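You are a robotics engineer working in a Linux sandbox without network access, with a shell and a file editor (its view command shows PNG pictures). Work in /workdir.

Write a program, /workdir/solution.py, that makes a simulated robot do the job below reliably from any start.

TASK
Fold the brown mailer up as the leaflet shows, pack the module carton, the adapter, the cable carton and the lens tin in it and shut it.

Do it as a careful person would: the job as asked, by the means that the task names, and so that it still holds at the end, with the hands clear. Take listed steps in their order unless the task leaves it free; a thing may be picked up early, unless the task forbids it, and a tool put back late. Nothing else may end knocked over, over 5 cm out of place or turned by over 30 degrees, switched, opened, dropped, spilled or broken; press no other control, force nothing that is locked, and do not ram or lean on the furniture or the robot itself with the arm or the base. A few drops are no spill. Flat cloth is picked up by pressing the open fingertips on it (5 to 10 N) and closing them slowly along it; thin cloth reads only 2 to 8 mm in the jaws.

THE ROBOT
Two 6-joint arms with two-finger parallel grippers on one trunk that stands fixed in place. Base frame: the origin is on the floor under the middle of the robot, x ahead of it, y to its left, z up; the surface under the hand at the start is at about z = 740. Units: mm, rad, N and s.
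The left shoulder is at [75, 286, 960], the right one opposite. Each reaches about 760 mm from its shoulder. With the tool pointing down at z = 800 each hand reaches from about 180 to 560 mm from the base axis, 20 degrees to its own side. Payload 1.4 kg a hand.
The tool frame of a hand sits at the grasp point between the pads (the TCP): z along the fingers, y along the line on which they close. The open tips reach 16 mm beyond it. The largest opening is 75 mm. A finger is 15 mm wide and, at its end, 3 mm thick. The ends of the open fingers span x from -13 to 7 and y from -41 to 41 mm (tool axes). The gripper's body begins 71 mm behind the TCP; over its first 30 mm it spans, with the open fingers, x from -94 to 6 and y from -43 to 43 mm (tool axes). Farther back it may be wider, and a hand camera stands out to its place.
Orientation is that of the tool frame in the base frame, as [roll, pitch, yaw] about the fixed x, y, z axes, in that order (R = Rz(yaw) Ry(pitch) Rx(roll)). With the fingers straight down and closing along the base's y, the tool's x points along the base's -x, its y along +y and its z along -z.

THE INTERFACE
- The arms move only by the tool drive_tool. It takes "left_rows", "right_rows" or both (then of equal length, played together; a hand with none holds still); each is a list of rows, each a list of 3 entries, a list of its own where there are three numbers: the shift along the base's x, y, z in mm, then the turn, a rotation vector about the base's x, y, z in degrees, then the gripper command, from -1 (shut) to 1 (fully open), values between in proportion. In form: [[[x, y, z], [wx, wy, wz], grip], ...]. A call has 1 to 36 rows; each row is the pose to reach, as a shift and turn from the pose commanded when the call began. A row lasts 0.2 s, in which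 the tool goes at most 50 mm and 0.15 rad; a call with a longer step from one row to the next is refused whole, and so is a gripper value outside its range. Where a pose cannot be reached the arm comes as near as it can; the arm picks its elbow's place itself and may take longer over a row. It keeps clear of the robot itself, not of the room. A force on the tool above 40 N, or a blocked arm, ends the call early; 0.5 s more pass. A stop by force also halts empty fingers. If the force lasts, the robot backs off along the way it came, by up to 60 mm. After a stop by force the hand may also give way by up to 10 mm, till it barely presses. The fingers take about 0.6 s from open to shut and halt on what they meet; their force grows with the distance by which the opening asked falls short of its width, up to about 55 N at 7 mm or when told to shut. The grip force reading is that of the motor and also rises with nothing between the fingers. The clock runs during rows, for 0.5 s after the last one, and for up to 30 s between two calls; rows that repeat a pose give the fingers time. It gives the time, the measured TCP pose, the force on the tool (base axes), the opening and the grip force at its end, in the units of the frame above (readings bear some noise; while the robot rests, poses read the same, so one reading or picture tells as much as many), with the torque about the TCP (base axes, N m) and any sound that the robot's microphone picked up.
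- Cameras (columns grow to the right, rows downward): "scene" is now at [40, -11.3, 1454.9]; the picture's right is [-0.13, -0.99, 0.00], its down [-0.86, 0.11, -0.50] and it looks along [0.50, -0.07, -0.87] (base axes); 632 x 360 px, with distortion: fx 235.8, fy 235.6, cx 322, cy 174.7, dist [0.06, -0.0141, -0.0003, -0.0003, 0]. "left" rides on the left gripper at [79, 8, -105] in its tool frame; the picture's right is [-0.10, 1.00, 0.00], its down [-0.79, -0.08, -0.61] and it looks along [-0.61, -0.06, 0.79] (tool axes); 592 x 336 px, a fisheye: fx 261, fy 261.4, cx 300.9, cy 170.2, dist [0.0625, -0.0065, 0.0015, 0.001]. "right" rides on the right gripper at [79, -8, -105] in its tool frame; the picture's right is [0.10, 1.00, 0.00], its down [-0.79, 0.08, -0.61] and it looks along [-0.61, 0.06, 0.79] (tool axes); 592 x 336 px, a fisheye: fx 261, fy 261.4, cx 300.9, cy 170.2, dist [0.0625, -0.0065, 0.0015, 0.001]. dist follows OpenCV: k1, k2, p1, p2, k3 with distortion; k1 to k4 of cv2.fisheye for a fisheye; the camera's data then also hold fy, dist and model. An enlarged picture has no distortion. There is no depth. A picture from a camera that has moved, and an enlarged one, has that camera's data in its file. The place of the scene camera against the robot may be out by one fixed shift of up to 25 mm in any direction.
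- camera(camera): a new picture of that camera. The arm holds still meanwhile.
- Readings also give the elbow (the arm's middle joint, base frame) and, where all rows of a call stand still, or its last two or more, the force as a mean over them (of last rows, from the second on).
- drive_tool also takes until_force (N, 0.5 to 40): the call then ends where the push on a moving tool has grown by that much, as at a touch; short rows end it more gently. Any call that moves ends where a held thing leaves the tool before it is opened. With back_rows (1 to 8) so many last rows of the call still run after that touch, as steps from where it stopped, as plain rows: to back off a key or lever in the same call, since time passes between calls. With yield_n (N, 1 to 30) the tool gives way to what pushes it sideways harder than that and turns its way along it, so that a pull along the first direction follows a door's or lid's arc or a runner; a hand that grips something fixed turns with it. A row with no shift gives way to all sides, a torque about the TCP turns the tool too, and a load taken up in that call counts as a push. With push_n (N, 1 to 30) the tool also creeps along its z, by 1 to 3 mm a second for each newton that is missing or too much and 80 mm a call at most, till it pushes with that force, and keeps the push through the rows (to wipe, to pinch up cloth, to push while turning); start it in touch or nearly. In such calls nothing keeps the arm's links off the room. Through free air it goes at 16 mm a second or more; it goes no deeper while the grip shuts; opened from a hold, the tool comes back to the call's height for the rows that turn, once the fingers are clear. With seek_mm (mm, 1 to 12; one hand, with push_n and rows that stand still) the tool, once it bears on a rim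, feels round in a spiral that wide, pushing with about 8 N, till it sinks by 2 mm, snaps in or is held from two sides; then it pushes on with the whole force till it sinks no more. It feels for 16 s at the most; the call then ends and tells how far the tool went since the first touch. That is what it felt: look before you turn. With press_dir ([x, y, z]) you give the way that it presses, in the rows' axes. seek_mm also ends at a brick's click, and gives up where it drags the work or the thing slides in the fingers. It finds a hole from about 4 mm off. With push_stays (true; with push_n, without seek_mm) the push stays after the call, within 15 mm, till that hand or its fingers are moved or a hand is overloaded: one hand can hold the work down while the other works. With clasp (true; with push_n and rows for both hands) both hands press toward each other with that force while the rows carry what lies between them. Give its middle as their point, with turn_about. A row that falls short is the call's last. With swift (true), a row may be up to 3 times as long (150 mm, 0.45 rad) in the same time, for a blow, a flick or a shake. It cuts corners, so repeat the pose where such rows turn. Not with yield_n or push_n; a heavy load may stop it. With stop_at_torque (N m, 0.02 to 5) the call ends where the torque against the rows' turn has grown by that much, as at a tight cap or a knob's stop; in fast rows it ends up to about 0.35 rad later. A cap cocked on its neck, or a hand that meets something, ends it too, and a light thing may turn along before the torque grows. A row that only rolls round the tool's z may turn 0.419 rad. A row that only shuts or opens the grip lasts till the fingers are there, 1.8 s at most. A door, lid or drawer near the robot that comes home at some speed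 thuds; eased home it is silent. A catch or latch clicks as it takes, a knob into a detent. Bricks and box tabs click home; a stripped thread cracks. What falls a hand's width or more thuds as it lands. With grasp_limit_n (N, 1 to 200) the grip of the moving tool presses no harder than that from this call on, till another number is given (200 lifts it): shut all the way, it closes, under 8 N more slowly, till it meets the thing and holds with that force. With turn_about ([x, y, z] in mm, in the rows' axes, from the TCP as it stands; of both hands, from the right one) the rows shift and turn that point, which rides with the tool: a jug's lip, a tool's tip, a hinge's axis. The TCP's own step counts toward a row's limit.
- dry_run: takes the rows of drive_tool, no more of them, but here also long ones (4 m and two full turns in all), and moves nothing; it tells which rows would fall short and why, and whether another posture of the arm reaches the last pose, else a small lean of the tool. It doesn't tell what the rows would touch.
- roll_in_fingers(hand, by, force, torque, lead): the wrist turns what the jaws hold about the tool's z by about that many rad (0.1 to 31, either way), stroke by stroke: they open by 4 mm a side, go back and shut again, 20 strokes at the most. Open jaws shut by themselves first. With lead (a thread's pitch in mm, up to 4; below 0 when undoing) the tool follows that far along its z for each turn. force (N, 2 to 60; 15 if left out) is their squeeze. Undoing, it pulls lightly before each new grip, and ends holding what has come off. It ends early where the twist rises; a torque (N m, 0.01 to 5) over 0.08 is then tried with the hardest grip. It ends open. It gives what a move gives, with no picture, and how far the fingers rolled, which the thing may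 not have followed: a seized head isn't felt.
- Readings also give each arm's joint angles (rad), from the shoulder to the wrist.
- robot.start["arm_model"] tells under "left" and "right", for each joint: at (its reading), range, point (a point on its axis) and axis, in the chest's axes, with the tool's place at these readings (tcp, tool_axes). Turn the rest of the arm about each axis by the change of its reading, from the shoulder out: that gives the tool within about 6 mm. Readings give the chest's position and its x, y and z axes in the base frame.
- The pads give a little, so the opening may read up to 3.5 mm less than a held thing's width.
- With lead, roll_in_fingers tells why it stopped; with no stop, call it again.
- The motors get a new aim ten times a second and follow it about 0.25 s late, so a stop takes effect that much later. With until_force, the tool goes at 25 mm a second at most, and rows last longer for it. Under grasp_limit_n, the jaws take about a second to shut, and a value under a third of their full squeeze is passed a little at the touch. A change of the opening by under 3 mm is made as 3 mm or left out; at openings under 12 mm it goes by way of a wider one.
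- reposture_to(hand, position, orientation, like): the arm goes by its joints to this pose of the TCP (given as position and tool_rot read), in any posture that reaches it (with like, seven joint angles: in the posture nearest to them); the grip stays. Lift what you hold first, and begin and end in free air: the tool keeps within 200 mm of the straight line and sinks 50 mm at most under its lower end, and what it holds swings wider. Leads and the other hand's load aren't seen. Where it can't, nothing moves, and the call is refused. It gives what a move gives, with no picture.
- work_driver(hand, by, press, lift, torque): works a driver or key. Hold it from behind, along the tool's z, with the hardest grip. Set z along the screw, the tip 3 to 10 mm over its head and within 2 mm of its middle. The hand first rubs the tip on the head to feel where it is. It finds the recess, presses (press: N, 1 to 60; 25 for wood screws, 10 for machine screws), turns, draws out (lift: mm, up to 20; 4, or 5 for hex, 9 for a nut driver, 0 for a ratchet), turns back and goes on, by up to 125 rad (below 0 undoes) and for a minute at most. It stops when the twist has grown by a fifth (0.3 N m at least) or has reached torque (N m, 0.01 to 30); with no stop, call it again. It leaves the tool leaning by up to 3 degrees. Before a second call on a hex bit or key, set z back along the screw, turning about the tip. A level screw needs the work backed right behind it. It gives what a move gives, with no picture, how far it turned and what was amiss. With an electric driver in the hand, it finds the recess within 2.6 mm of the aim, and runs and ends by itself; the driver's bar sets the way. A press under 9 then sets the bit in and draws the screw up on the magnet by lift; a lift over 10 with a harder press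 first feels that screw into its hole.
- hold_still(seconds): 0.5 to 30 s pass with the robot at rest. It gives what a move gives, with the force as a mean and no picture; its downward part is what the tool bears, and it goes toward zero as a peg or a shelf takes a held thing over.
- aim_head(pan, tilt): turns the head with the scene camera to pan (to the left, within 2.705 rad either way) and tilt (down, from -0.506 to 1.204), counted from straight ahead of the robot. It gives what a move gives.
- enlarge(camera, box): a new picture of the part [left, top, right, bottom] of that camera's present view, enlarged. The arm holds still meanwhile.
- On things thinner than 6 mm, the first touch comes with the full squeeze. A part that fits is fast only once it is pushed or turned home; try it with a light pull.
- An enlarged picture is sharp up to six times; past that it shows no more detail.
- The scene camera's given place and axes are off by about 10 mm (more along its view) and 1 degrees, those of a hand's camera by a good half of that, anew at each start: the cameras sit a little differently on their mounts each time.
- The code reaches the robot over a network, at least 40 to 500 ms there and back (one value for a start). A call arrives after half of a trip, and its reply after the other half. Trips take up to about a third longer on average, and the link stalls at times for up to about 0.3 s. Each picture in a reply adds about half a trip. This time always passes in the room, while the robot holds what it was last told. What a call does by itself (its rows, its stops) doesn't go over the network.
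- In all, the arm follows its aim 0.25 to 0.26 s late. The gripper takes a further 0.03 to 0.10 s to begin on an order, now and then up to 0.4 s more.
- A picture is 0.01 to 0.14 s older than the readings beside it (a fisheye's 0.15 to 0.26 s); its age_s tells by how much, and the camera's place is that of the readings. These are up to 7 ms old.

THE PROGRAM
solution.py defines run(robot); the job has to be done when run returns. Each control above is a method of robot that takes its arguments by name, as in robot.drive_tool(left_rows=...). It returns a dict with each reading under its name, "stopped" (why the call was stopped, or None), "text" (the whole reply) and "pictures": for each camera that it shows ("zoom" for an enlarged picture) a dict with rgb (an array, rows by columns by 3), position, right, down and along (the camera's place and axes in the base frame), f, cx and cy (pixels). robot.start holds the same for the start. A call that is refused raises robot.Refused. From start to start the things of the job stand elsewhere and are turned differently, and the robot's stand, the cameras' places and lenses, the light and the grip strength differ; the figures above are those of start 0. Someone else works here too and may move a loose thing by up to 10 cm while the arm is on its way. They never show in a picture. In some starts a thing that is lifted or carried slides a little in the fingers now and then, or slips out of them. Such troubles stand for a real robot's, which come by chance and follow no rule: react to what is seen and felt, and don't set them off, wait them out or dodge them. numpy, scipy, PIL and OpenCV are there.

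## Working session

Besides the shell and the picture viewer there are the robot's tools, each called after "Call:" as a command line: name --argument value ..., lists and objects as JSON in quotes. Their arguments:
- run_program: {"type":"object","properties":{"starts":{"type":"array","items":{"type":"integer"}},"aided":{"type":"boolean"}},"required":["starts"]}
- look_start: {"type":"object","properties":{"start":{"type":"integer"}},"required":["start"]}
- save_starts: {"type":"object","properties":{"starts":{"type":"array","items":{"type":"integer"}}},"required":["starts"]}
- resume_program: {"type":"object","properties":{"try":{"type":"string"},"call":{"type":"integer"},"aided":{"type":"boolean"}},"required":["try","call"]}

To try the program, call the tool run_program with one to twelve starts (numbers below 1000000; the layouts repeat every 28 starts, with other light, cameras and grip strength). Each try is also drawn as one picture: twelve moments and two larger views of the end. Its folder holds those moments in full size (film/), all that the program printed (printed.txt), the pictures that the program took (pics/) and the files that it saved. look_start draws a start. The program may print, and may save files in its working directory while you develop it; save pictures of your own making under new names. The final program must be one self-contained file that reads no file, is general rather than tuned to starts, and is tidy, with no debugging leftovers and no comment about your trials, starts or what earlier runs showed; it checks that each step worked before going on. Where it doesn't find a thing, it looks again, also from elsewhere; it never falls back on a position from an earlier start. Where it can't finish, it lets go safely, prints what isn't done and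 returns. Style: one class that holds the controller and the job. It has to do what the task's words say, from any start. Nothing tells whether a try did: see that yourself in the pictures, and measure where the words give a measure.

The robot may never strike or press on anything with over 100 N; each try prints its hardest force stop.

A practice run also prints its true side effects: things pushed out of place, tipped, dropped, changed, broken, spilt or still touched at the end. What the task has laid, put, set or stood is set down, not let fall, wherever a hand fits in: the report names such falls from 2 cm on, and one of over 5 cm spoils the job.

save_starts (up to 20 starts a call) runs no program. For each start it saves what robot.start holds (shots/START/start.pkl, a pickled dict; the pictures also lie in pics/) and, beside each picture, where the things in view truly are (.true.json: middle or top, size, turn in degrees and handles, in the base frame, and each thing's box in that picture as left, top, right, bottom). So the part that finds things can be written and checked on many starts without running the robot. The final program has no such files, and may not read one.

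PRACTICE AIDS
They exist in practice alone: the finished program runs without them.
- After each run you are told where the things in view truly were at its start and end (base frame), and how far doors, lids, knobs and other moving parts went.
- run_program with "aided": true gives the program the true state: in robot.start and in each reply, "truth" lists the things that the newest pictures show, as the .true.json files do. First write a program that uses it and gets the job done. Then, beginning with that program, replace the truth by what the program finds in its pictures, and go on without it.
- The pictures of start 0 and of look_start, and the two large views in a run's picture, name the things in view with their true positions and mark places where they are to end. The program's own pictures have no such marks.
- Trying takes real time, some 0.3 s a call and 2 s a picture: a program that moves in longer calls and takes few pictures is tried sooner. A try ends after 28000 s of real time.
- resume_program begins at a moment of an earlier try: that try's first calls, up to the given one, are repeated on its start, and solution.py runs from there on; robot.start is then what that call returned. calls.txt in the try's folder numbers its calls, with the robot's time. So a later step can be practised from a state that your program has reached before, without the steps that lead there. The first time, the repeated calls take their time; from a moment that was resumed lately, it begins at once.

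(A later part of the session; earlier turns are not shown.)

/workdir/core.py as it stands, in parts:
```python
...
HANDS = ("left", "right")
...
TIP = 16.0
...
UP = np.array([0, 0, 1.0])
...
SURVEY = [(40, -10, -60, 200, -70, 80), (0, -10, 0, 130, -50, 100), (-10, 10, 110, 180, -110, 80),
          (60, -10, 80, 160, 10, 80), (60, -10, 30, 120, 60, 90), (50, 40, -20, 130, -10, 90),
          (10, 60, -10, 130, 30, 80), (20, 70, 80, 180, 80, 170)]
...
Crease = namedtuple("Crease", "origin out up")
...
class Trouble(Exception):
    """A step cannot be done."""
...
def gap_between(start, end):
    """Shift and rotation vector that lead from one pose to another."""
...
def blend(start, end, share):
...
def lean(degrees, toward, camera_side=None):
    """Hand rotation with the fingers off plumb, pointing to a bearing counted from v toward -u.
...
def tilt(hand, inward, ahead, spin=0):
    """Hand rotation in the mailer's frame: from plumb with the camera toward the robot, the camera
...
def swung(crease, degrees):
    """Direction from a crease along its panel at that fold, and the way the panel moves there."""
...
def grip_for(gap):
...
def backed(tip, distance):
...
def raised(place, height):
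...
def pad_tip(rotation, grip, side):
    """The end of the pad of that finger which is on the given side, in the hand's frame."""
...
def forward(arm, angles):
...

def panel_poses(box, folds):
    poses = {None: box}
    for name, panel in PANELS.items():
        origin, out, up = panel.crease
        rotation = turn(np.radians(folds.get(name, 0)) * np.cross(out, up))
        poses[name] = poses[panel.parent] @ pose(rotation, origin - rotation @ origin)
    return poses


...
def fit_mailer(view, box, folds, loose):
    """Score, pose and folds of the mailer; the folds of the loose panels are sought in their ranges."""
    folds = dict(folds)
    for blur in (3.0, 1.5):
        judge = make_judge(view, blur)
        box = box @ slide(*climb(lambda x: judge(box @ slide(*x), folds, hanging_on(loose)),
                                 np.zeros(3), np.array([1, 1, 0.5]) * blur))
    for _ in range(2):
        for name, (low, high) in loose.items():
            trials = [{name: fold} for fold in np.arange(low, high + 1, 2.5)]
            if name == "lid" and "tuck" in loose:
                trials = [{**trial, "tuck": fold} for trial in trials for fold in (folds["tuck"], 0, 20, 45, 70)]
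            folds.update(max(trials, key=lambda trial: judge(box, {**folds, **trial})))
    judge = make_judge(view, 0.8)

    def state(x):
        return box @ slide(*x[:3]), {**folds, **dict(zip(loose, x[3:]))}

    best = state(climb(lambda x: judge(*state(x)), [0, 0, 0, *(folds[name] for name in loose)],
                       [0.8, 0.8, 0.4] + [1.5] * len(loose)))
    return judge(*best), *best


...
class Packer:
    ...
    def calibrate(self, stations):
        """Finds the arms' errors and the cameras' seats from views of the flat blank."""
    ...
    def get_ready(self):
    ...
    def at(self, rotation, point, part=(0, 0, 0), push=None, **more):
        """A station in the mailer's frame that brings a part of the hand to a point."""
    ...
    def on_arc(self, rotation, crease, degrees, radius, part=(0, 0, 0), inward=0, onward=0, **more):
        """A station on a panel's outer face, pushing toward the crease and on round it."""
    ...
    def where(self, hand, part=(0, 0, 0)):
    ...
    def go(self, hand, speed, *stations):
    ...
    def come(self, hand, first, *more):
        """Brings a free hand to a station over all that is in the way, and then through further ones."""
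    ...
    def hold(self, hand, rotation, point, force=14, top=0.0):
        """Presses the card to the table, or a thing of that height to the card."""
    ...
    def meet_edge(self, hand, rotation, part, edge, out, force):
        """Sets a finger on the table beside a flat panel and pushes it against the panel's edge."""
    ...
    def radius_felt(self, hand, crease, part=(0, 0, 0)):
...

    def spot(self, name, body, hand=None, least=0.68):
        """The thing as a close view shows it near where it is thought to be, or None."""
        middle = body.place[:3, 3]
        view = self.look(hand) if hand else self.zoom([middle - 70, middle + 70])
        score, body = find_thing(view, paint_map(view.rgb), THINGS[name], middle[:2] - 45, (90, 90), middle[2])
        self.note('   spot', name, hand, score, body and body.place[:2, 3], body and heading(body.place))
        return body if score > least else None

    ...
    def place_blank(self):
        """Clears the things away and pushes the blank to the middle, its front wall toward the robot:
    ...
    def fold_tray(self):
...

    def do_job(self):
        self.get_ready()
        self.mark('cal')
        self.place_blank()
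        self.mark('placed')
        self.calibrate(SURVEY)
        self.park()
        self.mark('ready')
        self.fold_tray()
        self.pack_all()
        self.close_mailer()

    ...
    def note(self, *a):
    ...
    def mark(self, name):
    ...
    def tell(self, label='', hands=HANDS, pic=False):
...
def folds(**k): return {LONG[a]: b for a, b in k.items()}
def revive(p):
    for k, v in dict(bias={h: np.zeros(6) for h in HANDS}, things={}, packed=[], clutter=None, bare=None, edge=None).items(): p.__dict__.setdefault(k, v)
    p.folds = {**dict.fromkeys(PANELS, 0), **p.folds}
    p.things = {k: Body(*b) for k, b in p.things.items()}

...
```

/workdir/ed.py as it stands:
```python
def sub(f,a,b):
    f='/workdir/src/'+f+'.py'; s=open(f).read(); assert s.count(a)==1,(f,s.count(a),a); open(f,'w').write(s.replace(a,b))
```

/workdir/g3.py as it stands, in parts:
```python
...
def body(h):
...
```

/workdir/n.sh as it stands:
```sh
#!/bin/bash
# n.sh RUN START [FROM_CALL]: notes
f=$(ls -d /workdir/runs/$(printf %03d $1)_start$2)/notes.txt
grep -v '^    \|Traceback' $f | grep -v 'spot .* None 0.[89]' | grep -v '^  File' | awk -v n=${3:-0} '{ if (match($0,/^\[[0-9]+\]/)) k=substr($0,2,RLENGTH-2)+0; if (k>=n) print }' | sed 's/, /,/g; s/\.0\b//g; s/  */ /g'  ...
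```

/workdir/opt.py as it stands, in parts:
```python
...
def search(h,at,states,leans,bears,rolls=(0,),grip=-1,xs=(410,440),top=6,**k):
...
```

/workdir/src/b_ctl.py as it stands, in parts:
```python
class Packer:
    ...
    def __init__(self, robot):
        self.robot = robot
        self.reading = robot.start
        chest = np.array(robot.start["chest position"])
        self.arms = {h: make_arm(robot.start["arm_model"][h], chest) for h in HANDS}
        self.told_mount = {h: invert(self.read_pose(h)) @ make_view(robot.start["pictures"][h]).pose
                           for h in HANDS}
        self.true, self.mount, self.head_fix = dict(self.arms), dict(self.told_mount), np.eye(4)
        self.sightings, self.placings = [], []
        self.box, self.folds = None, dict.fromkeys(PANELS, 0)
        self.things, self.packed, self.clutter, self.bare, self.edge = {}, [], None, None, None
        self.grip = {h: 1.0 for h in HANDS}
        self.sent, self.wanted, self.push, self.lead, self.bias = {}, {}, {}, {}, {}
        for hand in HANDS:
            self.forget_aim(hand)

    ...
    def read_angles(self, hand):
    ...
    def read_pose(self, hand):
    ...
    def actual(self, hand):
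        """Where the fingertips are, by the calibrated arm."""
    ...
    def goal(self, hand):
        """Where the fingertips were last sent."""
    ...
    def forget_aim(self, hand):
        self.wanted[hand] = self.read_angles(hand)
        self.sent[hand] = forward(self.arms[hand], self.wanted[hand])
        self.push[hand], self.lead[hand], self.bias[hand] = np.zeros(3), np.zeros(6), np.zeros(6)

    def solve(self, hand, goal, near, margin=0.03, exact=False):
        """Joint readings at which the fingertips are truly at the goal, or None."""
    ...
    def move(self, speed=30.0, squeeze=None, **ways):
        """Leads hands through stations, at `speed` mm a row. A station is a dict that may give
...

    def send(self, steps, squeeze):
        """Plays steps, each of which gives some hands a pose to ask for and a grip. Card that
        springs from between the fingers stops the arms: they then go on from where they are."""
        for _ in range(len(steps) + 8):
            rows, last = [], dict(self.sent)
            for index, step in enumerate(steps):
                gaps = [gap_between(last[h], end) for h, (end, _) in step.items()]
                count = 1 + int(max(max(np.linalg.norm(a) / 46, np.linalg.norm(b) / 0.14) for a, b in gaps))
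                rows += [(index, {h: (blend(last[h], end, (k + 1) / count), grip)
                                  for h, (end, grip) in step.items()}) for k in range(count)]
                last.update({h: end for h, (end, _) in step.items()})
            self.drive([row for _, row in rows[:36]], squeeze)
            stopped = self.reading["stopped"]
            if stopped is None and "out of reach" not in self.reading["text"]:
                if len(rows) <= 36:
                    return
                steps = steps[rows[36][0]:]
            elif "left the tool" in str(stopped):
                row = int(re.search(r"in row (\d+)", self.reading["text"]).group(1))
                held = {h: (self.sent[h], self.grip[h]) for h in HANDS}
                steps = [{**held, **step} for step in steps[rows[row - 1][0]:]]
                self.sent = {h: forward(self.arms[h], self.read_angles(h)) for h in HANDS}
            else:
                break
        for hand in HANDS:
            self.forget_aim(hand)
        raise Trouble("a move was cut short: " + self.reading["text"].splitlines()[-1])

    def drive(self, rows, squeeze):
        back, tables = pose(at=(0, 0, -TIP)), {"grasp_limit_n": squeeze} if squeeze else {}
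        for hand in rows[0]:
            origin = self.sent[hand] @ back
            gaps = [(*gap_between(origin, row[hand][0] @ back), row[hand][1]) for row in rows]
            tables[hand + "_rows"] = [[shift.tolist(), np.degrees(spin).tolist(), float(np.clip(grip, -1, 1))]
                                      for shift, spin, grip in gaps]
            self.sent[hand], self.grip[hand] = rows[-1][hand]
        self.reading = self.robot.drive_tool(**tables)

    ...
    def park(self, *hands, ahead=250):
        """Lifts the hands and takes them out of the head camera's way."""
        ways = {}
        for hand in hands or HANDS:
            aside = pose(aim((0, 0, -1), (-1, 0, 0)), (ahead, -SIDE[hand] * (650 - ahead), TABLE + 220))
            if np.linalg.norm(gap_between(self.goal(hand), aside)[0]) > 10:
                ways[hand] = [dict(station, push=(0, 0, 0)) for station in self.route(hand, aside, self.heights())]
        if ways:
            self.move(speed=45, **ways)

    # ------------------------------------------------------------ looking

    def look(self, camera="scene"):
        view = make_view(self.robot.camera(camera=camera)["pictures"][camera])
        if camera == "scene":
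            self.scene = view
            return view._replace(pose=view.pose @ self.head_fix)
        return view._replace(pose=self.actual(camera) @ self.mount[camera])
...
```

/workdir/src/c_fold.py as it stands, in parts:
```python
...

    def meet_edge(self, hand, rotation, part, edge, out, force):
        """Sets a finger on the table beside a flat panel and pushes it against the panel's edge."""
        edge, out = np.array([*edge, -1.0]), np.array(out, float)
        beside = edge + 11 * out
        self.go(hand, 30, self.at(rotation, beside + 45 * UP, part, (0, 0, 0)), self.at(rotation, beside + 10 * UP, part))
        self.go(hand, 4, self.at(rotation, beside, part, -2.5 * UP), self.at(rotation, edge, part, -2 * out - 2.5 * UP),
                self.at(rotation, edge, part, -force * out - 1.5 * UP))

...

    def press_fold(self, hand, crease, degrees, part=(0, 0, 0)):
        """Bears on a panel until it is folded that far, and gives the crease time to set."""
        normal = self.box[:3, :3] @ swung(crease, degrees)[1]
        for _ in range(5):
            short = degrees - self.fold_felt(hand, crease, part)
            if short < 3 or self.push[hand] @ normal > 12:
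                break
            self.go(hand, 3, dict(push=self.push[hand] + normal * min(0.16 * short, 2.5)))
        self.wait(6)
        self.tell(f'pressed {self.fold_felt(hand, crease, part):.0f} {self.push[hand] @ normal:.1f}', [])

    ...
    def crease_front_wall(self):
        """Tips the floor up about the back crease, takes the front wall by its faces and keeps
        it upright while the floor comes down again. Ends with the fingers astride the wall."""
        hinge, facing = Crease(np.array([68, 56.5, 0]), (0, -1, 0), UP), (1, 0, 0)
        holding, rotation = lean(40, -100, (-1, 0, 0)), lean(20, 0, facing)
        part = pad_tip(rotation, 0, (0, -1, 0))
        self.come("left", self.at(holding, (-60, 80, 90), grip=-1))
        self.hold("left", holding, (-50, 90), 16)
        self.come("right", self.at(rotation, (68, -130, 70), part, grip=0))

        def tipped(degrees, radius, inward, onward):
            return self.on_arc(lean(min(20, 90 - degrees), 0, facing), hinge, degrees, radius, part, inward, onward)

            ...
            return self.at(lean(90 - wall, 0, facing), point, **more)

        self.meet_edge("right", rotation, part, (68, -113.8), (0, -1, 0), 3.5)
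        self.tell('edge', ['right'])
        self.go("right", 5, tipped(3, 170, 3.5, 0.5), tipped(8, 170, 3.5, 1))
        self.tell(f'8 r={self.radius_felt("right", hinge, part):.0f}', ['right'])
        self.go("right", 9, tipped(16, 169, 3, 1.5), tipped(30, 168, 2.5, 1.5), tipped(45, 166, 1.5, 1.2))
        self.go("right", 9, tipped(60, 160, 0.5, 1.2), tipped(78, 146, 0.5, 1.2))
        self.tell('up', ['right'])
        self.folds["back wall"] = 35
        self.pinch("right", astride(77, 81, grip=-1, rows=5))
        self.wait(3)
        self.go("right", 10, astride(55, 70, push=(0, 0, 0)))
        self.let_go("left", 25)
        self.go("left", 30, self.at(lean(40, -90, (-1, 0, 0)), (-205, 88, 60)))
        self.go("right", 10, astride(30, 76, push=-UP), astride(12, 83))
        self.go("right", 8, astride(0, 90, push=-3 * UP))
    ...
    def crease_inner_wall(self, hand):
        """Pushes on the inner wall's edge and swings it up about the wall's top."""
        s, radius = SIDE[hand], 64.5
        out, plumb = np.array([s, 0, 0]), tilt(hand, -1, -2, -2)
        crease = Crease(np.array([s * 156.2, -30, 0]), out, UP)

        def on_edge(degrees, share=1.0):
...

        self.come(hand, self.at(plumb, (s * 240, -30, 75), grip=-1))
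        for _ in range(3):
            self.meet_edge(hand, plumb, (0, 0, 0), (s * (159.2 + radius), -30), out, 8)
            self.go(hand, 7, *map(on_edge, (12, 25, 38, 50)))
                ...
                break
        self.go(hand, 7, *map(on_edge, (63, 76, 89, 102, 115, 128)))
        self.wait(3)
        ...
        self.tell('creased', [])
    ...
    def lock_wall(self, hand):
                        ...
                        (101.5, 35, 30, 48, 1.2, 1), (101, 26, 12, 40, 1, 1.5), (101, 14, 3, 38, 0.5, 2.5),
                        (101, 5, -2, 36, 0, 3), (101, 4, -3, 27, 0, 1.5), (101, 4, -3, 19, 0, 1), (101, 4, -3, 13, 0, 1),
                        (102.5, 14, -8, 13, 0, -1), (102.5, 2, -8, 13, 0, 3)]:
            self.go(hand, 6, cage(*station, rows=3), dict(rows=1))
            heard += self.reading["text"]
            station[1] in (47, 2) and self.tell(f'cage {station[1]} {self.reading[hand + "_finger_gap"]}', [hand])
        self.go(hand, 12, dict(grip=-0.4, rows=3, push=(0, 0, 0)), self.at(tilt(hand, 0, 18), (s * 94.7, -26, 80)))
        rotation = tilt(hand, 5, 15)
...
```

```bash
cd /workdir && python3 - <<'E'
from ed import sub
s=open('src/b_ctl.py').read()
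a=s.index('    def send(self, steps, squeeze):'); b=s.index('    def drive(self, rows, squeeze):')
s=s[:a]+'''    def send(self, steps, squeeze):
        """Plays steps, each of which gives some hands a pose to ask for and a grip. Card that
        springs from between the fingers stops the arms, and a jolt may make a pressing arm slack:
        they then go on from where they are."""
        for _ in range(len(steps) + 8):
            rows, last = [], dict(self.sent)
            for index, step in enumerate({**self.owed, **step} for step in steps):
                gaps = [gap_between(last[h], end) for h, (end, _) in step.items()]
                count = 1 + int(max(max(np.linalg.norm(a) / 46, np.linalg.norm(b) / 0.14) for a, b in gaps))
                rows += [(index, {h: (blend(last[h], end, (k + 1) / count), grip)
                                  for h, (end, grip) in step.items()}) for k in range(count)]
                last.update({h: end for h, (end, _) in step.items()})
            self.drive([row for _, row in rows[:36]], squeeze)
            stopped, done = self.reading["stopped"], 36
            if "left the tool" in str(stopped):
                done = int(re.search(r"in row (\\d+)", stopped).group(1)) - 1
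            elif stopped or "out of reach" in self.reading["text"]:
                break
            self.owed = {h: (self.sent[h], self.grip[h]) for h in HANDS if stopped or self.slack(h)}
            self.sent.update({h: forward(self.arms[h], self.read_angles(h)) for h in self.owed})
            if self.owed and not stopped: self.note('SLACK', list(self.owed))
            if done >= len(rows):
                return
            steps = steps[rows[done][0]:]
        for hand in HANDS:
            self.forget_aim(hand)
        raise Trouble("a move was cut short: " + self.reading["text"].splitlines()[-1])

    def slack(self, hand):
        """Whether an arm exerts no force though its command lies far from where it is."""
        lag = np.linalg.norm(gap_between(self.read_pose(hand), self.sent[hand])[0])
        return np.linalg.norm(self.push[hand]) > 9 and lag > 25 and np.linalg.norm(self.reading[hand + "_force"]) < 3

'''+s[b:]
open('src/b_ctl.py','w').write(s)
sub('b_ctl','''        self.sent, self.wanted, self.push, self.lead, self.bias = {}, {}, {}, {}, {}''','''        self.sent, self.owed, self.wanted, self.push, self.lead, self.bias = {}, {}, {}, {}, {}, {}''')
sub('b_ctl','''        self.push[hand], self.lead[hand], self.bias[hand] = np.zeros(3), np.zeros(6), np.zeros(6)
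''','''        self.push[hand], self.lead[hand], self.bias[hand] = np.zeros(3), np.zeros(6), np.zeros(6)
        self.owed.pop(hand, None)
''')
sub('b_ctl','''        if ways:
            self.move(speed=45, **ways)
''','''        if ways:
            self.move(speed=45, **ways)
        for hand in ways:
            if np.linalg.norm(gap_between(self.actual(hand), self.goal(hand))[0]) > 14:
                self.note('ASTRAY', hand, gap_between(self.actual(hand), self.goal(hand))[0])
                tool = backed(self.sent[hand], TIP)
                self.reading = self.robot.reposture_to(
                    hand=hand, position=tool[:3, 3].tolist(), like=self.reading[hand + "_joint angles"],
                    orientation=Rotation.from_matrix(tool[:3, :3]).as_euler("xyz").tolist())
''')
sub('dev',"things={}, packed=[]","owed={}, things={}, packed=[]")
E
cat > x.py <<'E'
def experiment(p):
    self=p
    p.sent['right']=raised(p.sent['right'],25); p.park('right',ahead=230); p.tell('resync',['right']); p.park(); p.tell('resync',['right'])
    hinge, facing = Crease(np.array([68, 56.5, 0]), (0, -1, 0), UP), (1, 0, 0)
    holding = lean(40, -100, (-1, 0, 0))
    self.come("left", self.at(holding, (-60, 80, 90), grip=-1))
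    self.hold("left", holding, (-50, 90), 16)
    self.come("right", self.at(lean(20,0,facing), (68, -130, 70), grip=0))
    for slope,gap,force in [(20,38,3.5),(20,38,6),(9,52,2.5),(9,52,4),(9,52,6),(6,70,4),(6,70,6),(14,52,5)]*2:
        rotation=lean(slope,0,facing); grip=grip_for(gap); part=pad_tip(rotation,grip,(0,-1,0))
        self.go("right",20,self.at(rotation,(68,-128,35),part,(0,0,0),grip=grip))
        self.meet_edge("right", rotation, part, (68, -113.8), (0, -1, 0), force)
        w=self.where('right',part)
        self.go("right",5,*[self.on_arc(rotation,hinge,d,170,part,force,o) for d,o in((3,0.5),(8,1))])
        p.note(slope,gap,force,np.round(w,1),'r',round(self.radius_felt("right", hinge, part)),p.robot.fresh.get('B'))
        self.go("right",8,self.on_arc(rotation,hinge,2,170,part,0.5,0),self.on_arc(rotation,hinge,2,184,part,0,0))
E
python3 build.py x.py 57:21 ready
```

```text
resume /workdir/runs/057_start21 call 127
```

Call:
resume_program --try "057_start21" --call 127 --aided true

```text
start 21: the program ran to its end; ended at 359 s after 87 calls; force stops 0; side effects: sample box back is still touched; picture: runs/058_start21/film.png
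truly, at the start (base frame, mm): brown mailer middle [389.0, -119.0, 741.0], turned -108.0 degrees; module carton middle [498.0, 149.0, 752.0], turned -65.0 degrees; brown mailer inside top [393.0, -120.0, 743.0], turned -108.0 degrees; adapter middle [727.0, 163.0, 749.0], turned 147.0 degrees; cable carton middle [517.0, -385.0, 748.0], turned -88.0 degrees; lens tin middle [450.0, -445.0, 750.0], turned -79.0 degrees; power lead middle [405.0, 452.0, 742.0]; power lead middle [405.0, 357.0, 742.0]; brown mailer right outer wall middle [351.0, -240.0, 741.0], turned to -0.0 degrees (shut 90.0, open 0.0); power plug middle [519.0, 428.0, 746.0], turned -90.0 degrees; power plug middle [519.0, 477.0, 746.0], turned -90.0 degrees; brown mailer right wall top middle [341.0, -271.0, 741.0], turned to 0.0 degrees (shut 90.0, open 0.0); brown mailer right front ear middle [273.0, -208.0, 741.0], turned to -0.0 degrees (shut 90.0, open 0.0); power plug middle [519.0, 382.0, 746.0], turned -90.0 degrees; power plug middle [519.0, 525.0, 746.0], turned -90.0 degrees; brown mailer right inner wall middle [331.0, -301.0, 741.0], turned to 0.0 degrees (shut 90.0, open 0.0)
truly, at the end (base frame, mm): brown mailer middle [425.0, 10.0, 742.0], turned -86.0 degrees; module carton middle [581.0, 311.0, 752.0], turned -89.0 degrees; brown mailer inside top [429.0, 10.0, 743.0], turned -86.0 degrees; adapter middle [618.0, 220.0, 749.0], turned 170.0 degrees; cable carton middle [517.0, -385.0, 748.0], turned -88.0 degrees; lens tin middle [450.0, -445.0, 750.0], turned -79.0 degrees; brown mailer left back ear middle [501.0, 135.0, 742.0], turned to 0.2 degrees (shut 90.0, open 0.0); brown mailer back wall middle [511.0, 16.0, 741.0], turned to -0.0 degrees (shut 90.0, open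 0.0); brown mailer right front ear middle [350.0, -116.0, 742.0], turned to 0.0 degrees (shut 90.0, open 0.0); brown mailer front wall middle [340.0, 4.0, 742.0], turned to 0.7 degrees (shut 90.0, open 0.0); brown mailer left lid wing middle [588.0, 130.0, 742.0], turned to 0.2 degrees (shut 90.0, open 0.0); brown mailer lid middle [594.0, 22.0, 742.0], turned to 0.1 degrees (shut 90.0, open 0.0); brown mailer left outer wall middle [416.0, 137.0, 742.0], turned to 0.6 degrees (shut 90.0, open 0.0); brown mailer right outer wall middle [434.0, -118.0, 742.0], turned to 0.2 degrees (shut 90.0, open 0.0); brown mailer left wall top middle [414.0, 169.0, 742.0], turned to -0.0 degrees (shut 90.0, open 0.0); brown mailer right wall top middle [437.0, -150.0, 742.0], turned to -0.0 degrees (shut 90.0, open 0.0)
truly, parts that move: brown mailer right outer wall turns from 90 (shut) to 0 (open) degrees: -0 at the start, -0 to 0.2 on the way, 0.2 at the end; brown mailer right wall top turns from 90 (shut) to 0 (open) degrees: 0 at the start, 0 to 0 on the way, -0 at the end; brown mailer right front ear turns from 90 (shut) to 0 (open) degrees: -0 at the start, -0 to 0.1 on the way, 0 at the end; brown mailer right inner wall turns from 90 (shut) to 0 (open) degrees: 0 at the start, 0 to 0 on the way, 0 at the end; brown mailer right back ear turns from 90 (shut) to 0 (open) degrees: 0 at the start, 0 to 0.1 on the way, 0.1 at the end; brown mailer left front ear turns from 90 (shut) to 0 (open) degrees: -0 at the start, -0 to 0.1 on the way, 0.1 at the end; brown mailer left inner wall turns from 90 (shut) to 0 (open) degrees: 0 at the start, 0 to 0 on the way, -0 at the end; brown mailer left wall top turns from 90 (shut) to 0 (open) degrees: 0 at the start, 0 to 0 on the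 way, -0 at the end
real time 114 cpu 2
```

```bash
cd /workdir && ./n.sh 58 21
```

```text
[128] ASTRAY right [3.37,-2,26.12]
[129] resync: | r at[423,-197,216] err[-2,-4,-2] F[-1,0,-1]
[130] resync: | r at[404,-171,219] err[-2,1,0] F[0,-3,-2]
[138] 20 38 3.5 [68.7,-112.4,-1.1] r 155 0
[143] 20 38 6 [68.9,-111,0.3] r 167 6.6
[148] 9 52 2.5 [68.5,-111.5,-1.4] r 168 7.3
[153] 9 52 4 [68.8,-110.5,-0.6] r 166 7.5
[158] 9 52 6 [66.6,-108.9,-1] r 165 7.5
[163] 6 70 4 [67.5,-109.1,-1.4] r 165 7.9
[168] 6 70 6 [67.8,-108.4,-1.8] r 164 7.4
[173] 14 52 5 [66.8,-107.6,-0] r 142 -0
[178] 20 38 3.5 [63.6,-99.7,3.3] r 151 -0
[183] 20 38 6 [68.4,-107.2,-0.4] r 145 0
[188] 9 52 2.5 [66,-108.1,-1.3] r 155 -0
[193] 9 52 4 [67.7,-107.2,-1.6] r 164 7.6
[198] 9 52 6 [67.7,-106.5,-1.2] r 163 7.5
[203] 6 70 4 [65.8,-107,-1.6] r 163 7.6
[208] 6 70 6 [67,-105.9,-1.8] r 162 7.4
[213] 14 52 5 [65.7,-105.5,-0.2] r 141 -0
```

```bash
cd /workdir && python3 - <<'E'
from ed import sub
s=open('src/c_fold.py').read()
a=s.index('        holding, rotation = lean(40, -100'); b=s.index('''        self.tell('up', ['right'])''')
s=s[:a]+'''        holding, rotation, grip = lean(40, -100, (-1, 0, 0)), lean(7, 0, facing), grip_for(66)
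        part = pad_tip(rotation, grip, (0, -1, 0))
        self.come("left", self.at(holding, (-60, 80, 90), grip=-1))
        self.hold("left", holding, (-50, 90), 18)
        self.come("right", self.at(rotation, (68, -130, 70), part, grip=grip))

        def tipped(degrees, radius, inward, onward):
            leaning = lean(np.interp(degrees, (8, 30, 70, 90), (7, 20, 20, 0)), 0, facing)
            opening = grip_for(np.interp(degrees, (30, 60), (66, 38)))
            return self.on_arc(leaning, hinge, degrees, radius, pad_tip(leaning, opening, (0, -1, 0)),
                               inward, onward, grip=opening)

        def astride(floor, wall, **more):
            point = hinge.origin + 113 * swung(hinge, floor)[0] + 33 * swung(hinge, wall)[0]
            return self.at(lean(90 - wall, 0, facing), point, **more)

        self.lift_edge("right", rotation, part, hinge, 170.3, 5, [tipped(3, 170, 5, 0.5), tipped(8, 170, 4.5, 1)])
        self.go("right", 9, tipped(16, 169, 3.5, 1.5), tipped(30, 168, 2.5, 1.5), tipped(45, 166, 1.5, 1.2))
        self.go("right", 9, tipped(60, 160, 0.5, 1.2), tipped(78, 146, 0.5, 1.2))
'''+s[b:]
a=s.index('    def meet_edge('); b=s.index('    def press_fold(')
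s=s[:a]+'''    def lift_edge(self, hand, rotation, part, crease, radius, force, lifting):
        """Sets a finger on the table beside a flat panel, pushes it against the panel's edge
        and lifts that by friction, through the given stations."""
        def reach():
            arm = self.where(hand, part) - crease.origin
            return np.hypot(arm @ crease.out, arm @ crease.up)

        out = np.array(crease.out, float)
        edge = crease.origin + radius * out - UP
        for more in (0, 1, -1):
            beside = edge + 11 * out
            self.go(hand, 30, self.at(rotation, beside + 45 * UP, part, (0, 0, 0)), self.at(rotation, beside + 10 * UP, part))
            self.go(hand, 4, self.at(rotation, beside, part, -(3 + more) * UP), self.at(rotation, edge, part, -2 * out - 2.5 * UP),
                    self.at(rotation, edge, part, -(force + more) * out - 1.5 * UP))
            before = reach()
            self.tell('edge', [hand])
            self.go(hand, 6, *lifting)
            self.tell(f'lifted {radius:.0f} {before:.1f} {reach():.1f}', [])
            if reach() > min(before, radius) - 8:
                return
        raise Trouble(f"the card slips off the {hand} hand")

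'''+s[b:]
a=s.index('''        for _ in range(3):
            self.meet_edge'''); b=s.index('        self.go(hand, 7, *map(on_edge, (63,')
s=s[:a]+'''        self.lift_edge(hand, plumb, (0, 0, 0), crease, radius + 3, 8, list(map(on_edge, (12, 25, 38, 50))))
'''+s[b:]
s=s.replace('''(101, 4, -3, 19, 0, 1), (101, 4, -3, 13, 0, 1),
                        (102.5, 14, -8, 13, 0, -1), (102.5, 2, -8, 13, 0, 3)]:''','''(101, 4, -3, 19, 0, 1),
                        (108.5, 6, -7, 19, -1.5, 0), (109.5, 3, -9, 19, -3, 2)]:''').replace("station[1] in (47, 2) and","station[3] == 19 and")
s=s.replace('''        self.go(hand, 12, dict(grip=-0.4, rows=3, push=(0, 0, 0)), self.at(tilt(hand, 0, 18), (s * 94.7, -26, 80)))''','''        self.go(hand, 12, self.at(tilt(hand, -2, 18), (s * 96, -26, 8), push=(0, 0, 0), grip=grip_for(24), rows=3),
                self.at(tilt(hand, 0, 18), (s * 94.7, -26, 80)))''')
open('src/c_fold.py','w').write(s)
sub('aa_card','''            trials = [{name: fold} for fold in np.arange(low, high + 1, 2.5)]
            if name == "lid" and "tuck" in loose:
                trials = [{**trial, "tuck": fold} for trial in trials for fold in (folds["tuck"], 0, 20, 45, 70)]
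''','''            trials = [{name: fold} for fold in np.arange(low, high + 1, 2.5)]
            trials += [{**trial, **further} for trial in trials[::2] for further in LIKELY_FOLDS.get(name, [])]
''')
sub('aa_card','''

def panel_poses(''','''LIKELY_FOLDS = {f"{hand} outer wall": [{f"{hand} wall top": top, f"{hand} inner wall": inner}
                                       for top, inner in [(0, 0), (30, 5), (60, 5), (65, 30), (70, 55), (90, 90)]]
                for hand in HANDS}
LIKELY_FOLDS["lid"] = [{"tuck": fold} for fold in (0, 20, 45, 70, 90)]


def panel_poses(''')
sub('aa_card',"for further in LIKELY_FOLDS.get(name, [])]","for further in LIKELY_FOLDS.get(name, [])\n                       if set(further) <= set(loose)]")
sub('d_pack','''        return body if score > least else None''','''        expected = hand and body is not None and np.linalg.norm(body.place[:3, 3] - middle) < 12
        return body if score > (0.45 if expected else 0.68) else None''')
sub('d_pack',"hand=None, least=0.68","hand=None")
sub('f_job','''    def do_job(self):
        self.get_ready()
        self.mark('cal')
        self.place_blank()
        self.mark('placed')
        self.calibrate(SURVEY)
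        self.park()
        self.mark('ready')
        self.fold_tray()
''','''    def do_job(self, first=0):
        if first < 1:
            self.get_ready()
            self.mark('cal')
        if first < 2:
            self.place_blank()
            self.mark('placed')
            self.calibrate(SURVEY)
            self.park()
            self.mark('ready')
        if first < 3:
            self.fold_tray()
''')
E
grep -n "radius_felt\|meet_edge" src/*.py; cat > x.py <<'E'
def experiment(p):
    p.do_job(2)
E
python3 build.py x.py 57:21 ready
```

```text
resume /workdir/runs/057_start21 call 127
```

Call:
resume_program --try "057_start21" --call 127 --aided true

```text
start 21: the program ran to its end; ended at 1302 s after 459 calls; force stops 0; side effects: none; picture: runs/059_start21/film.png
truly, at the start (base frame, mm): brown mailer middle [389.0, -119.0, 741.0], turned -108.0 degrees; module carton middle [498.0, 149.0, 752.0], turned -65.0 degrees; brown mailer inside top [393.0, -120.0, 743.0], turned -108.0 degrees; adapter middle [727.0, 163.0, 749.0], turned 147.0 degrees; cable carton middle [517.0, -385.0, 748.0], turned -88.0 degrees; lens tin middle [450.0, -445.0, 750.0], turned -79.0 degrees; power lead middle [405.0, 452.0, 742.0]; power lead middle [405.0, 357.0, 742.0]; brown mailer right outer wall middle [351.0, -240.0, 741.0], turned to -0.0 degrees (shut 90.0, open 0.0); power plug middle [519.0, 428.0, 746.0], turned -90.0 degrees; power plug middle [519.0, 477.0, 746.0], turned -90.0 degrees; brown mailer right wall top middle [341.0, -271.0, 741.0], turned to 0.0 degrees (shut 90.0, open 0.0); brown mailer right front ear middle [273.0, -208.0, 741.0], turned to -0.0 degrees (shut 90.0, open 0.0); power plug middle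 [519.0, 382.0, 746.0], turned -90.0 degrees; power plug middle [519.0, 525.0, 746.0], turned -90.0 degrees; brown mailer right inner wall middle [331.0, -301.0, 741.0], turned to 0.0 degrees (shut 90.0, open 0.0)
truly, at the end (base frame, mm): brown mailer middle [428.0, 24.0, 741.0], turned -80.0 degrees; module carton middle [447.0, 67.0, 755.0], turned -169.0 degrees; brown mailer inside top [432.0, 25.0, 743.0], turned -80.0 degrees; adapter middle [387.0, 58.0, 752.0], turned -170.0 degrees; cable carton middle [467.0, 7.0, 751.0], turned 10.0 degrees; lens tin middle [418.0, -12.0, 753.0], turned -60.0 degrees; power lead middle [405.0, 452.0, 742.0]; power lead middle [405.0, 357.0, 742.0]; brown mailer left wall top middle [406.0, 158.0, 789.0], turned to 58.3 degrees (shut 90.0, open 0.0); power plug middle [519.0, 428.0, 746.0], turned -90.0 degrees; power plug middle [519.0, 382.0, 746.0], turned -90.0 degrees; power plug middle [519.0, 477.0, 746.0], turned -90.0 degrees; power plug middle [519.0, 333.0, 746.0], turned -90.0 degrees; brown mailer left inner wall middle [410.0, 130.0, 800.0], turned to 56.4 degrees (shut 90.0, open 0.0); power plug middle [519.0, 525.0, 746.0], turned -90.0 degrees; brown mailer left lid wing middle [475.0, 133.0, 855.0], turned to 54.6 degrees (shut 90.0, open 0.0)
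truly, parts that move: brown mailer right outer wall turns from 90 (shut) to 0 (open) degrees: -0 at the start, -0 to 90.5 on the way, 50.4 at the end; brown mailer right wall top turns from 90 (shut) to 0 (open) degrees: 0 at the start, -0.1 to 113.6 on the way, 57.2 at the end; brown mailer right front ear turns from 90 (shut) to 0 (open) degrees: -0 at the start, -13.6 to 147.5 on the way, 84.1 at the end; brown mailer right inner wall turns from 90 (shut) to 0 (open) degrees: 0 at the start, -1.5 to 105.5 on the way, 57 at the end; brown mailer left inner wall turns from 90 (shut) to 0 (open) degrees: 0 at the start, -1.3 to 105.4 on the way, 56.4 at the end; brown mailer left wall top turns from 90 (shut) to 0 (open) degrees: 0 at the start, 0 to 112.2 on the way, 58.3 at the end; brown mailer left front ear turns from 90 (shut) to 0 (open) degrees: -0 at the start, -13.6 to 147.4 on the way, 84.1 at the end; brown mailer left back ear turns from 90 (shut) to 0 (open) degrees: 0 at the start, -18.1 to 154.8 on the way, 87.9 at the end
586 do_job close_mailer attempt <run_path>.Trouble: the right wing would not fold
real time 818 cpu 92
```

```bash
cd /workdir && ./n.sh 59 21 | sed -E 's/ (lbe|rbe|lfe|rfe)=(8[3-9]|90)//g'
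```

```text
[133] edge: | r at[71,-79,2] err[3,2,-1] F[0,-5,1]
[134] lifted 170 168.4 167.9: B=7 F=2 box[422,13,749] -88 t7
[136] up: B=0 box[421,13,742] -88 t0 | r at[67,50,147] err[-1,7,1] F[4,-6,-2]
the front wall: the right hand has missed the card
[146] inspect 793 [411.71,9.43] -88.66 F=4/0 B=1/0
[152] edge: F=0 box[422,13,742] -88 t0 | r at[68,-78,3] err[0,3,0] F[-3,-2,0]
[153] lifted 170 166.9 166.4: B=7 F=2 box[422,13,749] -88 t7
[155] up: B=0 box[422,13,742] -88 t0 | r at[67,50,147] err[-1,6,1] F[2,-4,-1]
the front wall: the right hand has missed the card
[165] inspect 792 [412.29,8.94] -88.41 F=4/0 B=1/0
[171] edge: F=0 | r at[69,-78,2] err[1,3,-1] F[2,-9,2]
[172] lifted 170 167.4 167: B=7 F=2 box[423,13,749] -88 t7
[174] up: B=0 box[422,13,742] -88 t0 | r at[68,51,148] err[-1,8,2] F[4,-6,-2]
the front wall: the right hand has missed the card
[184] inspect 793 [412.63,8.69] -88.29 F=4/0 B=1/0
[190] edge: F=0 | r at[69,-78,3] err[1,3,0] F[0,-4,0]
[191] lifted 170 166.9 166.9: B=7 F=2 box[423,13,749] -88 t7
[193] up: B=74 F=4 box[465,13,796] -87 t74 | r at[69,39,151] err[1,-4,5] F[2,-7,-1]
[200] upright: F=89 box[422,13,742] -88 t0 | r at[68,-56,32] err[0,1,-1] F[1,-3,3]
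[212] pressed 149 9.5: B=36 F=141 lfe=-14 rfe=-14 box[425,12,741] -86 t0
[217] inspect 994 [416.25,7.87] -86.79 F=83/84 B=36/36
[222] hook: F=84 lfe=-1 box[425,12,742] -86 t0 | r at[57,232,79] err[1,3,0] F[2,-13,2]
[225] pressed 152 7: B=144 F=82 L=17 lbe=-18 box[425,12,741] -86 t0
[230] inspect 1059 [416.57,8.15] -86.79 F=80/82 B=92/144
MARK the_back_wall call 230 clock 469.9
[237] back ear: B=75 F=82 lbe=-6 rfe=-1
[241] front ear: B=75 F=76 lbe=-6
[246] inspect 1256 [416.07,8.12] -86.66 F=75/76 B=82/75/89/84
MARK the_right_ears call 246 clock 519.4
[253] back ear: B=76 F=76
[257] front ear: B=76 F=76
[262] inspect 1086 [416.59,8.19] -86.66 F=74/76 B=82/76/88/84
MARK the_left_ears call 262 clock 568.6
[272] squared: B=85 F=84 L=6
[275] edge: | l at[-220,-31,-1] err[4,-1,0] F[-7,6,-1]
[276] lifted 68 63.7 54.6: B=85 F=84 lT=6
[278] edge: | l at[-220,-33,-1] err[4,-3,0] F[-6,5,1]
[279] lifted 68 63.7 61.2: B=85 F=84 L=6 lI=16 lO=2 lT=41
[283] creased: B=85 F=84 lI=4 lT=63
[288] carried: B=84 F=84 L=6 lI=2 lT=52
[300] cage 4 18.3: lI=98 lO=90 lT=73 | l at[-90,-26,5] err[1,0,1] F[4,4,2]
[301] cage 6 18.5: lI=102 lT=70 | l at[-93,-26,5] err[7,0,0] F[2,0,-2]
[302] cage 3 18.5: lI=105 lT=69 lbe=92 lfe=92 | l at[-96,-27,4] err[5,-1,2] F[0,-2,3]
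[305] seat: lT=71 | l at[-93,-12,60] err[0,-2,0] F[-2,-3,11]
[311] inspect 838 moved [419.13,7.91] -87.14 lO=90/90 lT=85/71 lI=90/104 F=81/85 B=89/84
MARK the_left_side_wall call 311 clock 684.4
[321] squared: B=85 F=85 lI=66 lO=83 lT=62
[324] edge: | r at[220,-35,-2] err[-3,-5,-1] F[7,4,5]
[325] lifted 68 64.2 66.1: B=85 F=85 lI=66 lO=83 lT=62 rI=15 rO=4 rT=21
[329] creased: B=85 F=85 lI=66 lO=83 lT=62 rI=-1 rT=6
the right side wall: the right hand has missed the card
[340] inspect 952 moved [411.62,19.54] -88.29 rO=0/0 rT=6/6 rI=0/-1 F=82/84 B=90/85
[350] squared: B=85 F=84 lI=59 lO=51 lT=57 rT=6 box[418,23,741] -87 t0
[353] edge: rO=-0 | r at[221,-36,-2] err[-3,-6,-1] F[7,0,4]
[354] lifted 68 64.9 61.1: B=85 F=84 lI=59 lO=51 rI=15 rT=37 box[418,24,741] -87 t0
[358] creased: B=85 F=84 lI=59 lO=51 lT=57 rI=4 rT=64
[363] carried: B=85 F=84 lI=59 lO=51 lT=57 rI=2 rT=56 box[417,23,741] -88 t0
[375] cage 4 17.8: rI=99 rO=89 rT=73 box[417,24,741] -88 t0 | r at[91,-27,3] err[-1,-1,0] F[-2,1,0]
[376] cage 6 18.3: rI=103 rT=70 rbe=92 rfe=92 | r at[94,-26,5] err[-5,0,0] F[-1,1,-1]
[377] cage 3 17.8: rI=106 | r at[96,-27,4] err[-4,-1,2] F[-1,-1,4]
[380] seat: B=83 rI=57 rO=51 rT=60 | r at[94,-12,59] err[0,-2,-1] F[-2,1,13]
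[386] inspect 893 [416.39,20.13] -88.81 rO=50/51 rT=71/60 rI=54/57 F=76/84 B=90/83
[396] squared: B=85 F=84 L=5 lI=59 lO=50 lT=59 rT=60 box[418,23,741] -88 t0
[409] cage 4 18.5: rI=99 rO=89 rT=73 | r at[92,-31,3] err[1,-5,0] F[-2,1,2]
[410] cage 6 18.9: rI=102 rT=71 rbe=92 rfe=92 | r at[95,-30,3] err[-5,-4,-1] F[0,-2,-1]
[411] cage 3 18.9: rI=105 | r at[97,-30,4] err[-3,-4,2] F[-1,-4,3]
[414] seat: B=82 rI=103 | r at[96,-12,60] err[3,-2,0] F[-2,1,12]
[420] inspect 874 [416.41,19.63] -88.73 rO=89/89 rT=86/71 rI=88/103 F=76/84 B=88/82
MARK the_right_side_wall call 420 clock 961.6
[429] spot module carton left 0.95 [574.67,306] 90.33
[433] holds 40.9 42 21.4
[434] holds 40.9 42 21.6
[435] holds 40.9 42 21.2
[436] holds 40.9 42 21.3
[441] holds 40.9 42 21.7
MARK module_carton call 444 clock 1007
[446] spot adapter left 0.89 [613.33,213.33] -10
[452] holds 57.5 58 22.7
[453] holds 57.5 58 22.4
[454] holds 57.5 58 22.9
[455] holds 57.5 58 22.7
[461] holds 57.5 58 22.8
MARK adapter call 464 clock 1045.1
[466] spot cable carton right 0.92 [506.33,-389.67] 91
[470] holds 36.8 38 20.7
[471] holds 36.8 38 21.2
[472] holds 36.8 38 20
[473] holds 36.8 38 20.7
[479] holds 36.8 38 20.7
MARK cable_carton call 482 clock 1081.9
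[484] spot lens tin right 0.87 [435.67,-450] 16
[491] holds 36.8 38 22.7
[492] holds 36.8 38 22.8
[493] holds 36.8 38 23.1
[494] holds 36.8 38 22.7
[498] holds 36.8 38 22.9
MARK lens_tin call 501 clock 1116.3
[520] inspect 504 moved [409.36,31.45] -88.61 L=6/8 lW=86/58
MARK the_left_wing call 520 clock 1152.8
[539] inspect 522 moved [421.82,9.02] -80.76 L=5/8 rW=78/59
[558] inspect 487 moved [427.3,13.87] -78.73 L=-10/7 rW=71/59
the right wing: the right hand cannot reach [ 545. -141. 854.]
[567] inspect 513 moved [426.35,11.19] -80.18 L=-10/7 rW=77/59
[586] inspect 535 moved [427.72,15.22] -79.34 L=-10/7 rW=70/59
<run_path>.Trouble: the right wing would not fold
```

View /workdir/runs/059_start21/film.png

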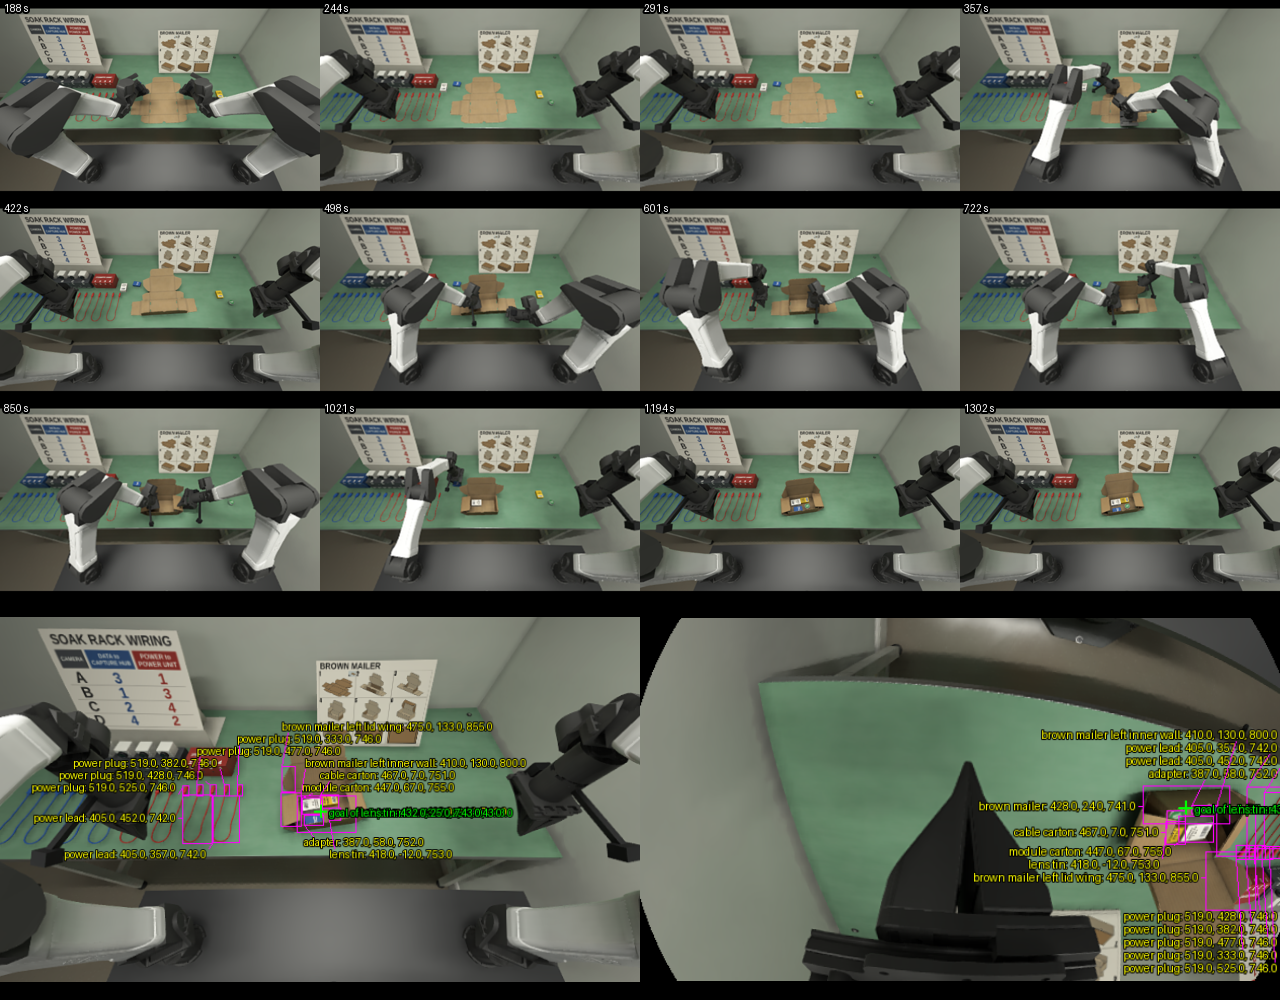

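```bash
cd /workdir && cat > x.py <<'E'
def experiment(p):
    self=p
    hinge, facing = Crease(np.array([68, 56.5, 0]), (0, -1, 0), UP), (1, 0, 0)
    holding = lean(40, -100, (-1, 0, 0))
    self.come("left", self.at(holding, (-60, 80, 90), grip=-1))
    self.hold("left", holding, (-50, 90), 18)
    self.come("right", self.at(lean(7,0,facing), (68, -130, 70), grip=0))
    grip=grip_for(66)
    for end,force,speed in [(7,4.5,6),(7,6.5,6),(0,4.5,6),(0,6.5,6),(-6,6.5,6),(7,6.5,14),(0,6.5,14),(12,6.5,6)]*2:
        rotation=lean(7,0,facing); part=pad_tip(rotation,grip,(0,-1,0))
        self.go("right",20,self.at(rotation,(68,-128,45),part,(0,0,0),grip=grip))
        out=np.array([0,-1.,0]); edge=hinge.origin+170.3*out-UP; beside=edge+11*out
        self.go("right", 30, self.at(rotation, beside + 10 * UP, part))
        self.go("right", 4, self.at(rotation, beside, part, -3 * UP), self.at(rotation, edge, part, -2 * out - 2.5 * UP), self.at(rotation, edge, part, -force * out - 1.5 * UP))
        self.go("right",speed,*[self.on_arc(lean(l,0,facing),hinge,d,170,part,force,o) for d,o,l in((3,0.5,7),(12,1,end))])
        log=[]
        for k in range(4):
            q=self.where('right',part)-hinge.origin; log.append(f"{np.hypot(q[1],q[2]):.0f}/{p.robot.fresh.get('B',-1):.0f}/{p.robot.fresh.get('F',-1):.0f}")
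            self.go("right",5,dict(rows=4))
        p.note(end,force,speed,*log)
        self.go("right",10,self.on_arc(rotation,hinge,2,170,part,0.5,0),self.on_arc(rotation,hinge,2,184,part,0,0))
E
python3 build.py x.py 57:21 ready
```

```text
resume /workdir/runs/057_start21 call 127
```

Call:
resume_program --try "057_start21" --call 127 --aided true

```text
start 21: the program ran to its end; ended at 450 s after 148 calls; force stops 0; side effects: sample box back is still touched; picture: runs/060_start21/film.png
truly, at the start (base frame, mm): brown mailer middle [389.0, -119.0, 741.0], turned -108.0 degrees; module carton middle [498.0, 149.0, 752.0], turned -65.0 degrees; brown mailer inside top [393.0, -120.0, 743.0], turned -108.0 degrees; adapter middle [727.0, 163.0, 749.0], turned 147.0 degrees; cable carton middle [517.0, -385.0, 748.0], turned -88.0 degrees; lens tin middle [450.0, -445.0, 750.0], turned -79.0 degrees; power lead middle [405.0, 452.0, 742.0]; power lead middle [405.0, 357.0, 742.0]; brown mailer right outer wall middle [351.0, -240.0, 741.0], turned to -0.0 degrees (shut 90.0, open 0.0); power plug middle [519.0, 428.0, 746.0], turned -90.0 degrees; power plug middle [519.0, 477.0, 746.0], turned -90.0 degrees; brown mailer right wall top middle [341.0, -271.0, 741.0], turned to 0.0 degrees (shut 90.0, open 0.0); brown mailer right front ear middle [273.0, -208.0, 741.0], turned to -0.0 degrees (shut 90.0, open 0.0); power plug middle [519.0, 382.0, 746.0], turned -90.0 degrees; power plug middle [519.0, 525.0, 746.0], turned -90.0 degrees; brown mailer right inner wall middle [331.0, -301.0, 741.0], turned to 0.0 degrees (shut 90.0, open 0.0)
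truly, at the end (base frame, mm): brown mailer middle [429.0, 7.0, 742.0], turned -84.0 degrees; module carton middle [581.0, 311.0, 752.0], turned -89.0 degrees; brown mailer inside top [433.0, 8.0, 743.0], turned -84.0 degrees; adapter middle [618.0, 220.0, 749.0], turned 170.0 degrees; cable carton middle [517.0, -385.0, 748.0], turned -88.0 degrees; lens tin middle [450.0, -445.0, 750.0], turned -79.0 degrees; brown mailer left back ear middle [501.0, 135.0, 742.0], turned to 0.3 degrees (shut 90.0, open 0.0); brown mailer back wall middle [514.0, 16.0, 741.0], turned to 0.0 degrees (shut 90.0, open 0.0); brown mailer front wall middle [344.0, -1.0, 742.0], turned to 0.8 degrees (shut 90.0, open 0.0); brown mailer right front ear middle [357.0, -120.0, 742.0], turned to 0.0 degrees (shut 90.0, open 0.0); brown mailer left lid wing middle [587.0, 132.0, 742.0], turned to 0.4 degrees (shut 90.0, open 0.0); brown mailer lid middle [597.0, 24.0, 742.0], turned to 0.2 degrees (shut 90.0, open 0.0); brown mailer left outer wall middle [416.0, 134.0, 742.0], turned to 0.6 degrees (shut 90.0, open 0.0); brown mailer right outer wall middle [442.0, -120.0, 742.0], turned to 0.1 degrees (shut 90.0, open 0.0); brown mailer left wall top middle [413.0, 166.0, 742.0], turned to -0.0 degrees (shut 90.0, open 0.0); brown mailer right wall top middle [445.0, -152.0, 742.0], turned to -0.0 degrees (shut 90.0, open 0.0)
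truly, parts that move: brown mailer right outer wall turns from 90 (shut) to 0 (open) degrees: -0 at the start, -0 to 0.2 on the way, 0.1 at the end; brown mailer right wall top turns from 90 (shut) to 0 (open) degrees: 0 at the start, 0 to 0 on the way, -0 at the end; brown mailer right front ear turns from 90 (shut) to 0 (open) degrees: -0 at the start, -0 to 0.1 on the way, 0 at the end; brown mailer right inner wall turns from 90 (shut) to 0 (open) degrees: 0 at the start, 0 to 0 on the way, 0 at the end; brown mailer left inner wall turns from 90 (shut) to 0 (open) degrees: 0 at the start, 0 to 0 on the way, -0 at the end; brown mailer left wall top turns from 90 (shut) to 0 (open) degrees: 0 at the start, 0 to 0 on the way, -0 at the end; brown mailer left front ear turns from 90 (shut) to 0 (open) degrees: -0 at the start, -0 to -0 on the way, 0 at the end; brown mailer left back ear turns from 90 (shut) to 0 (open) degrees: 0 at the start, 0 to 0.3 on the way, 0.3 at the end
real time 186 cpu 3
```

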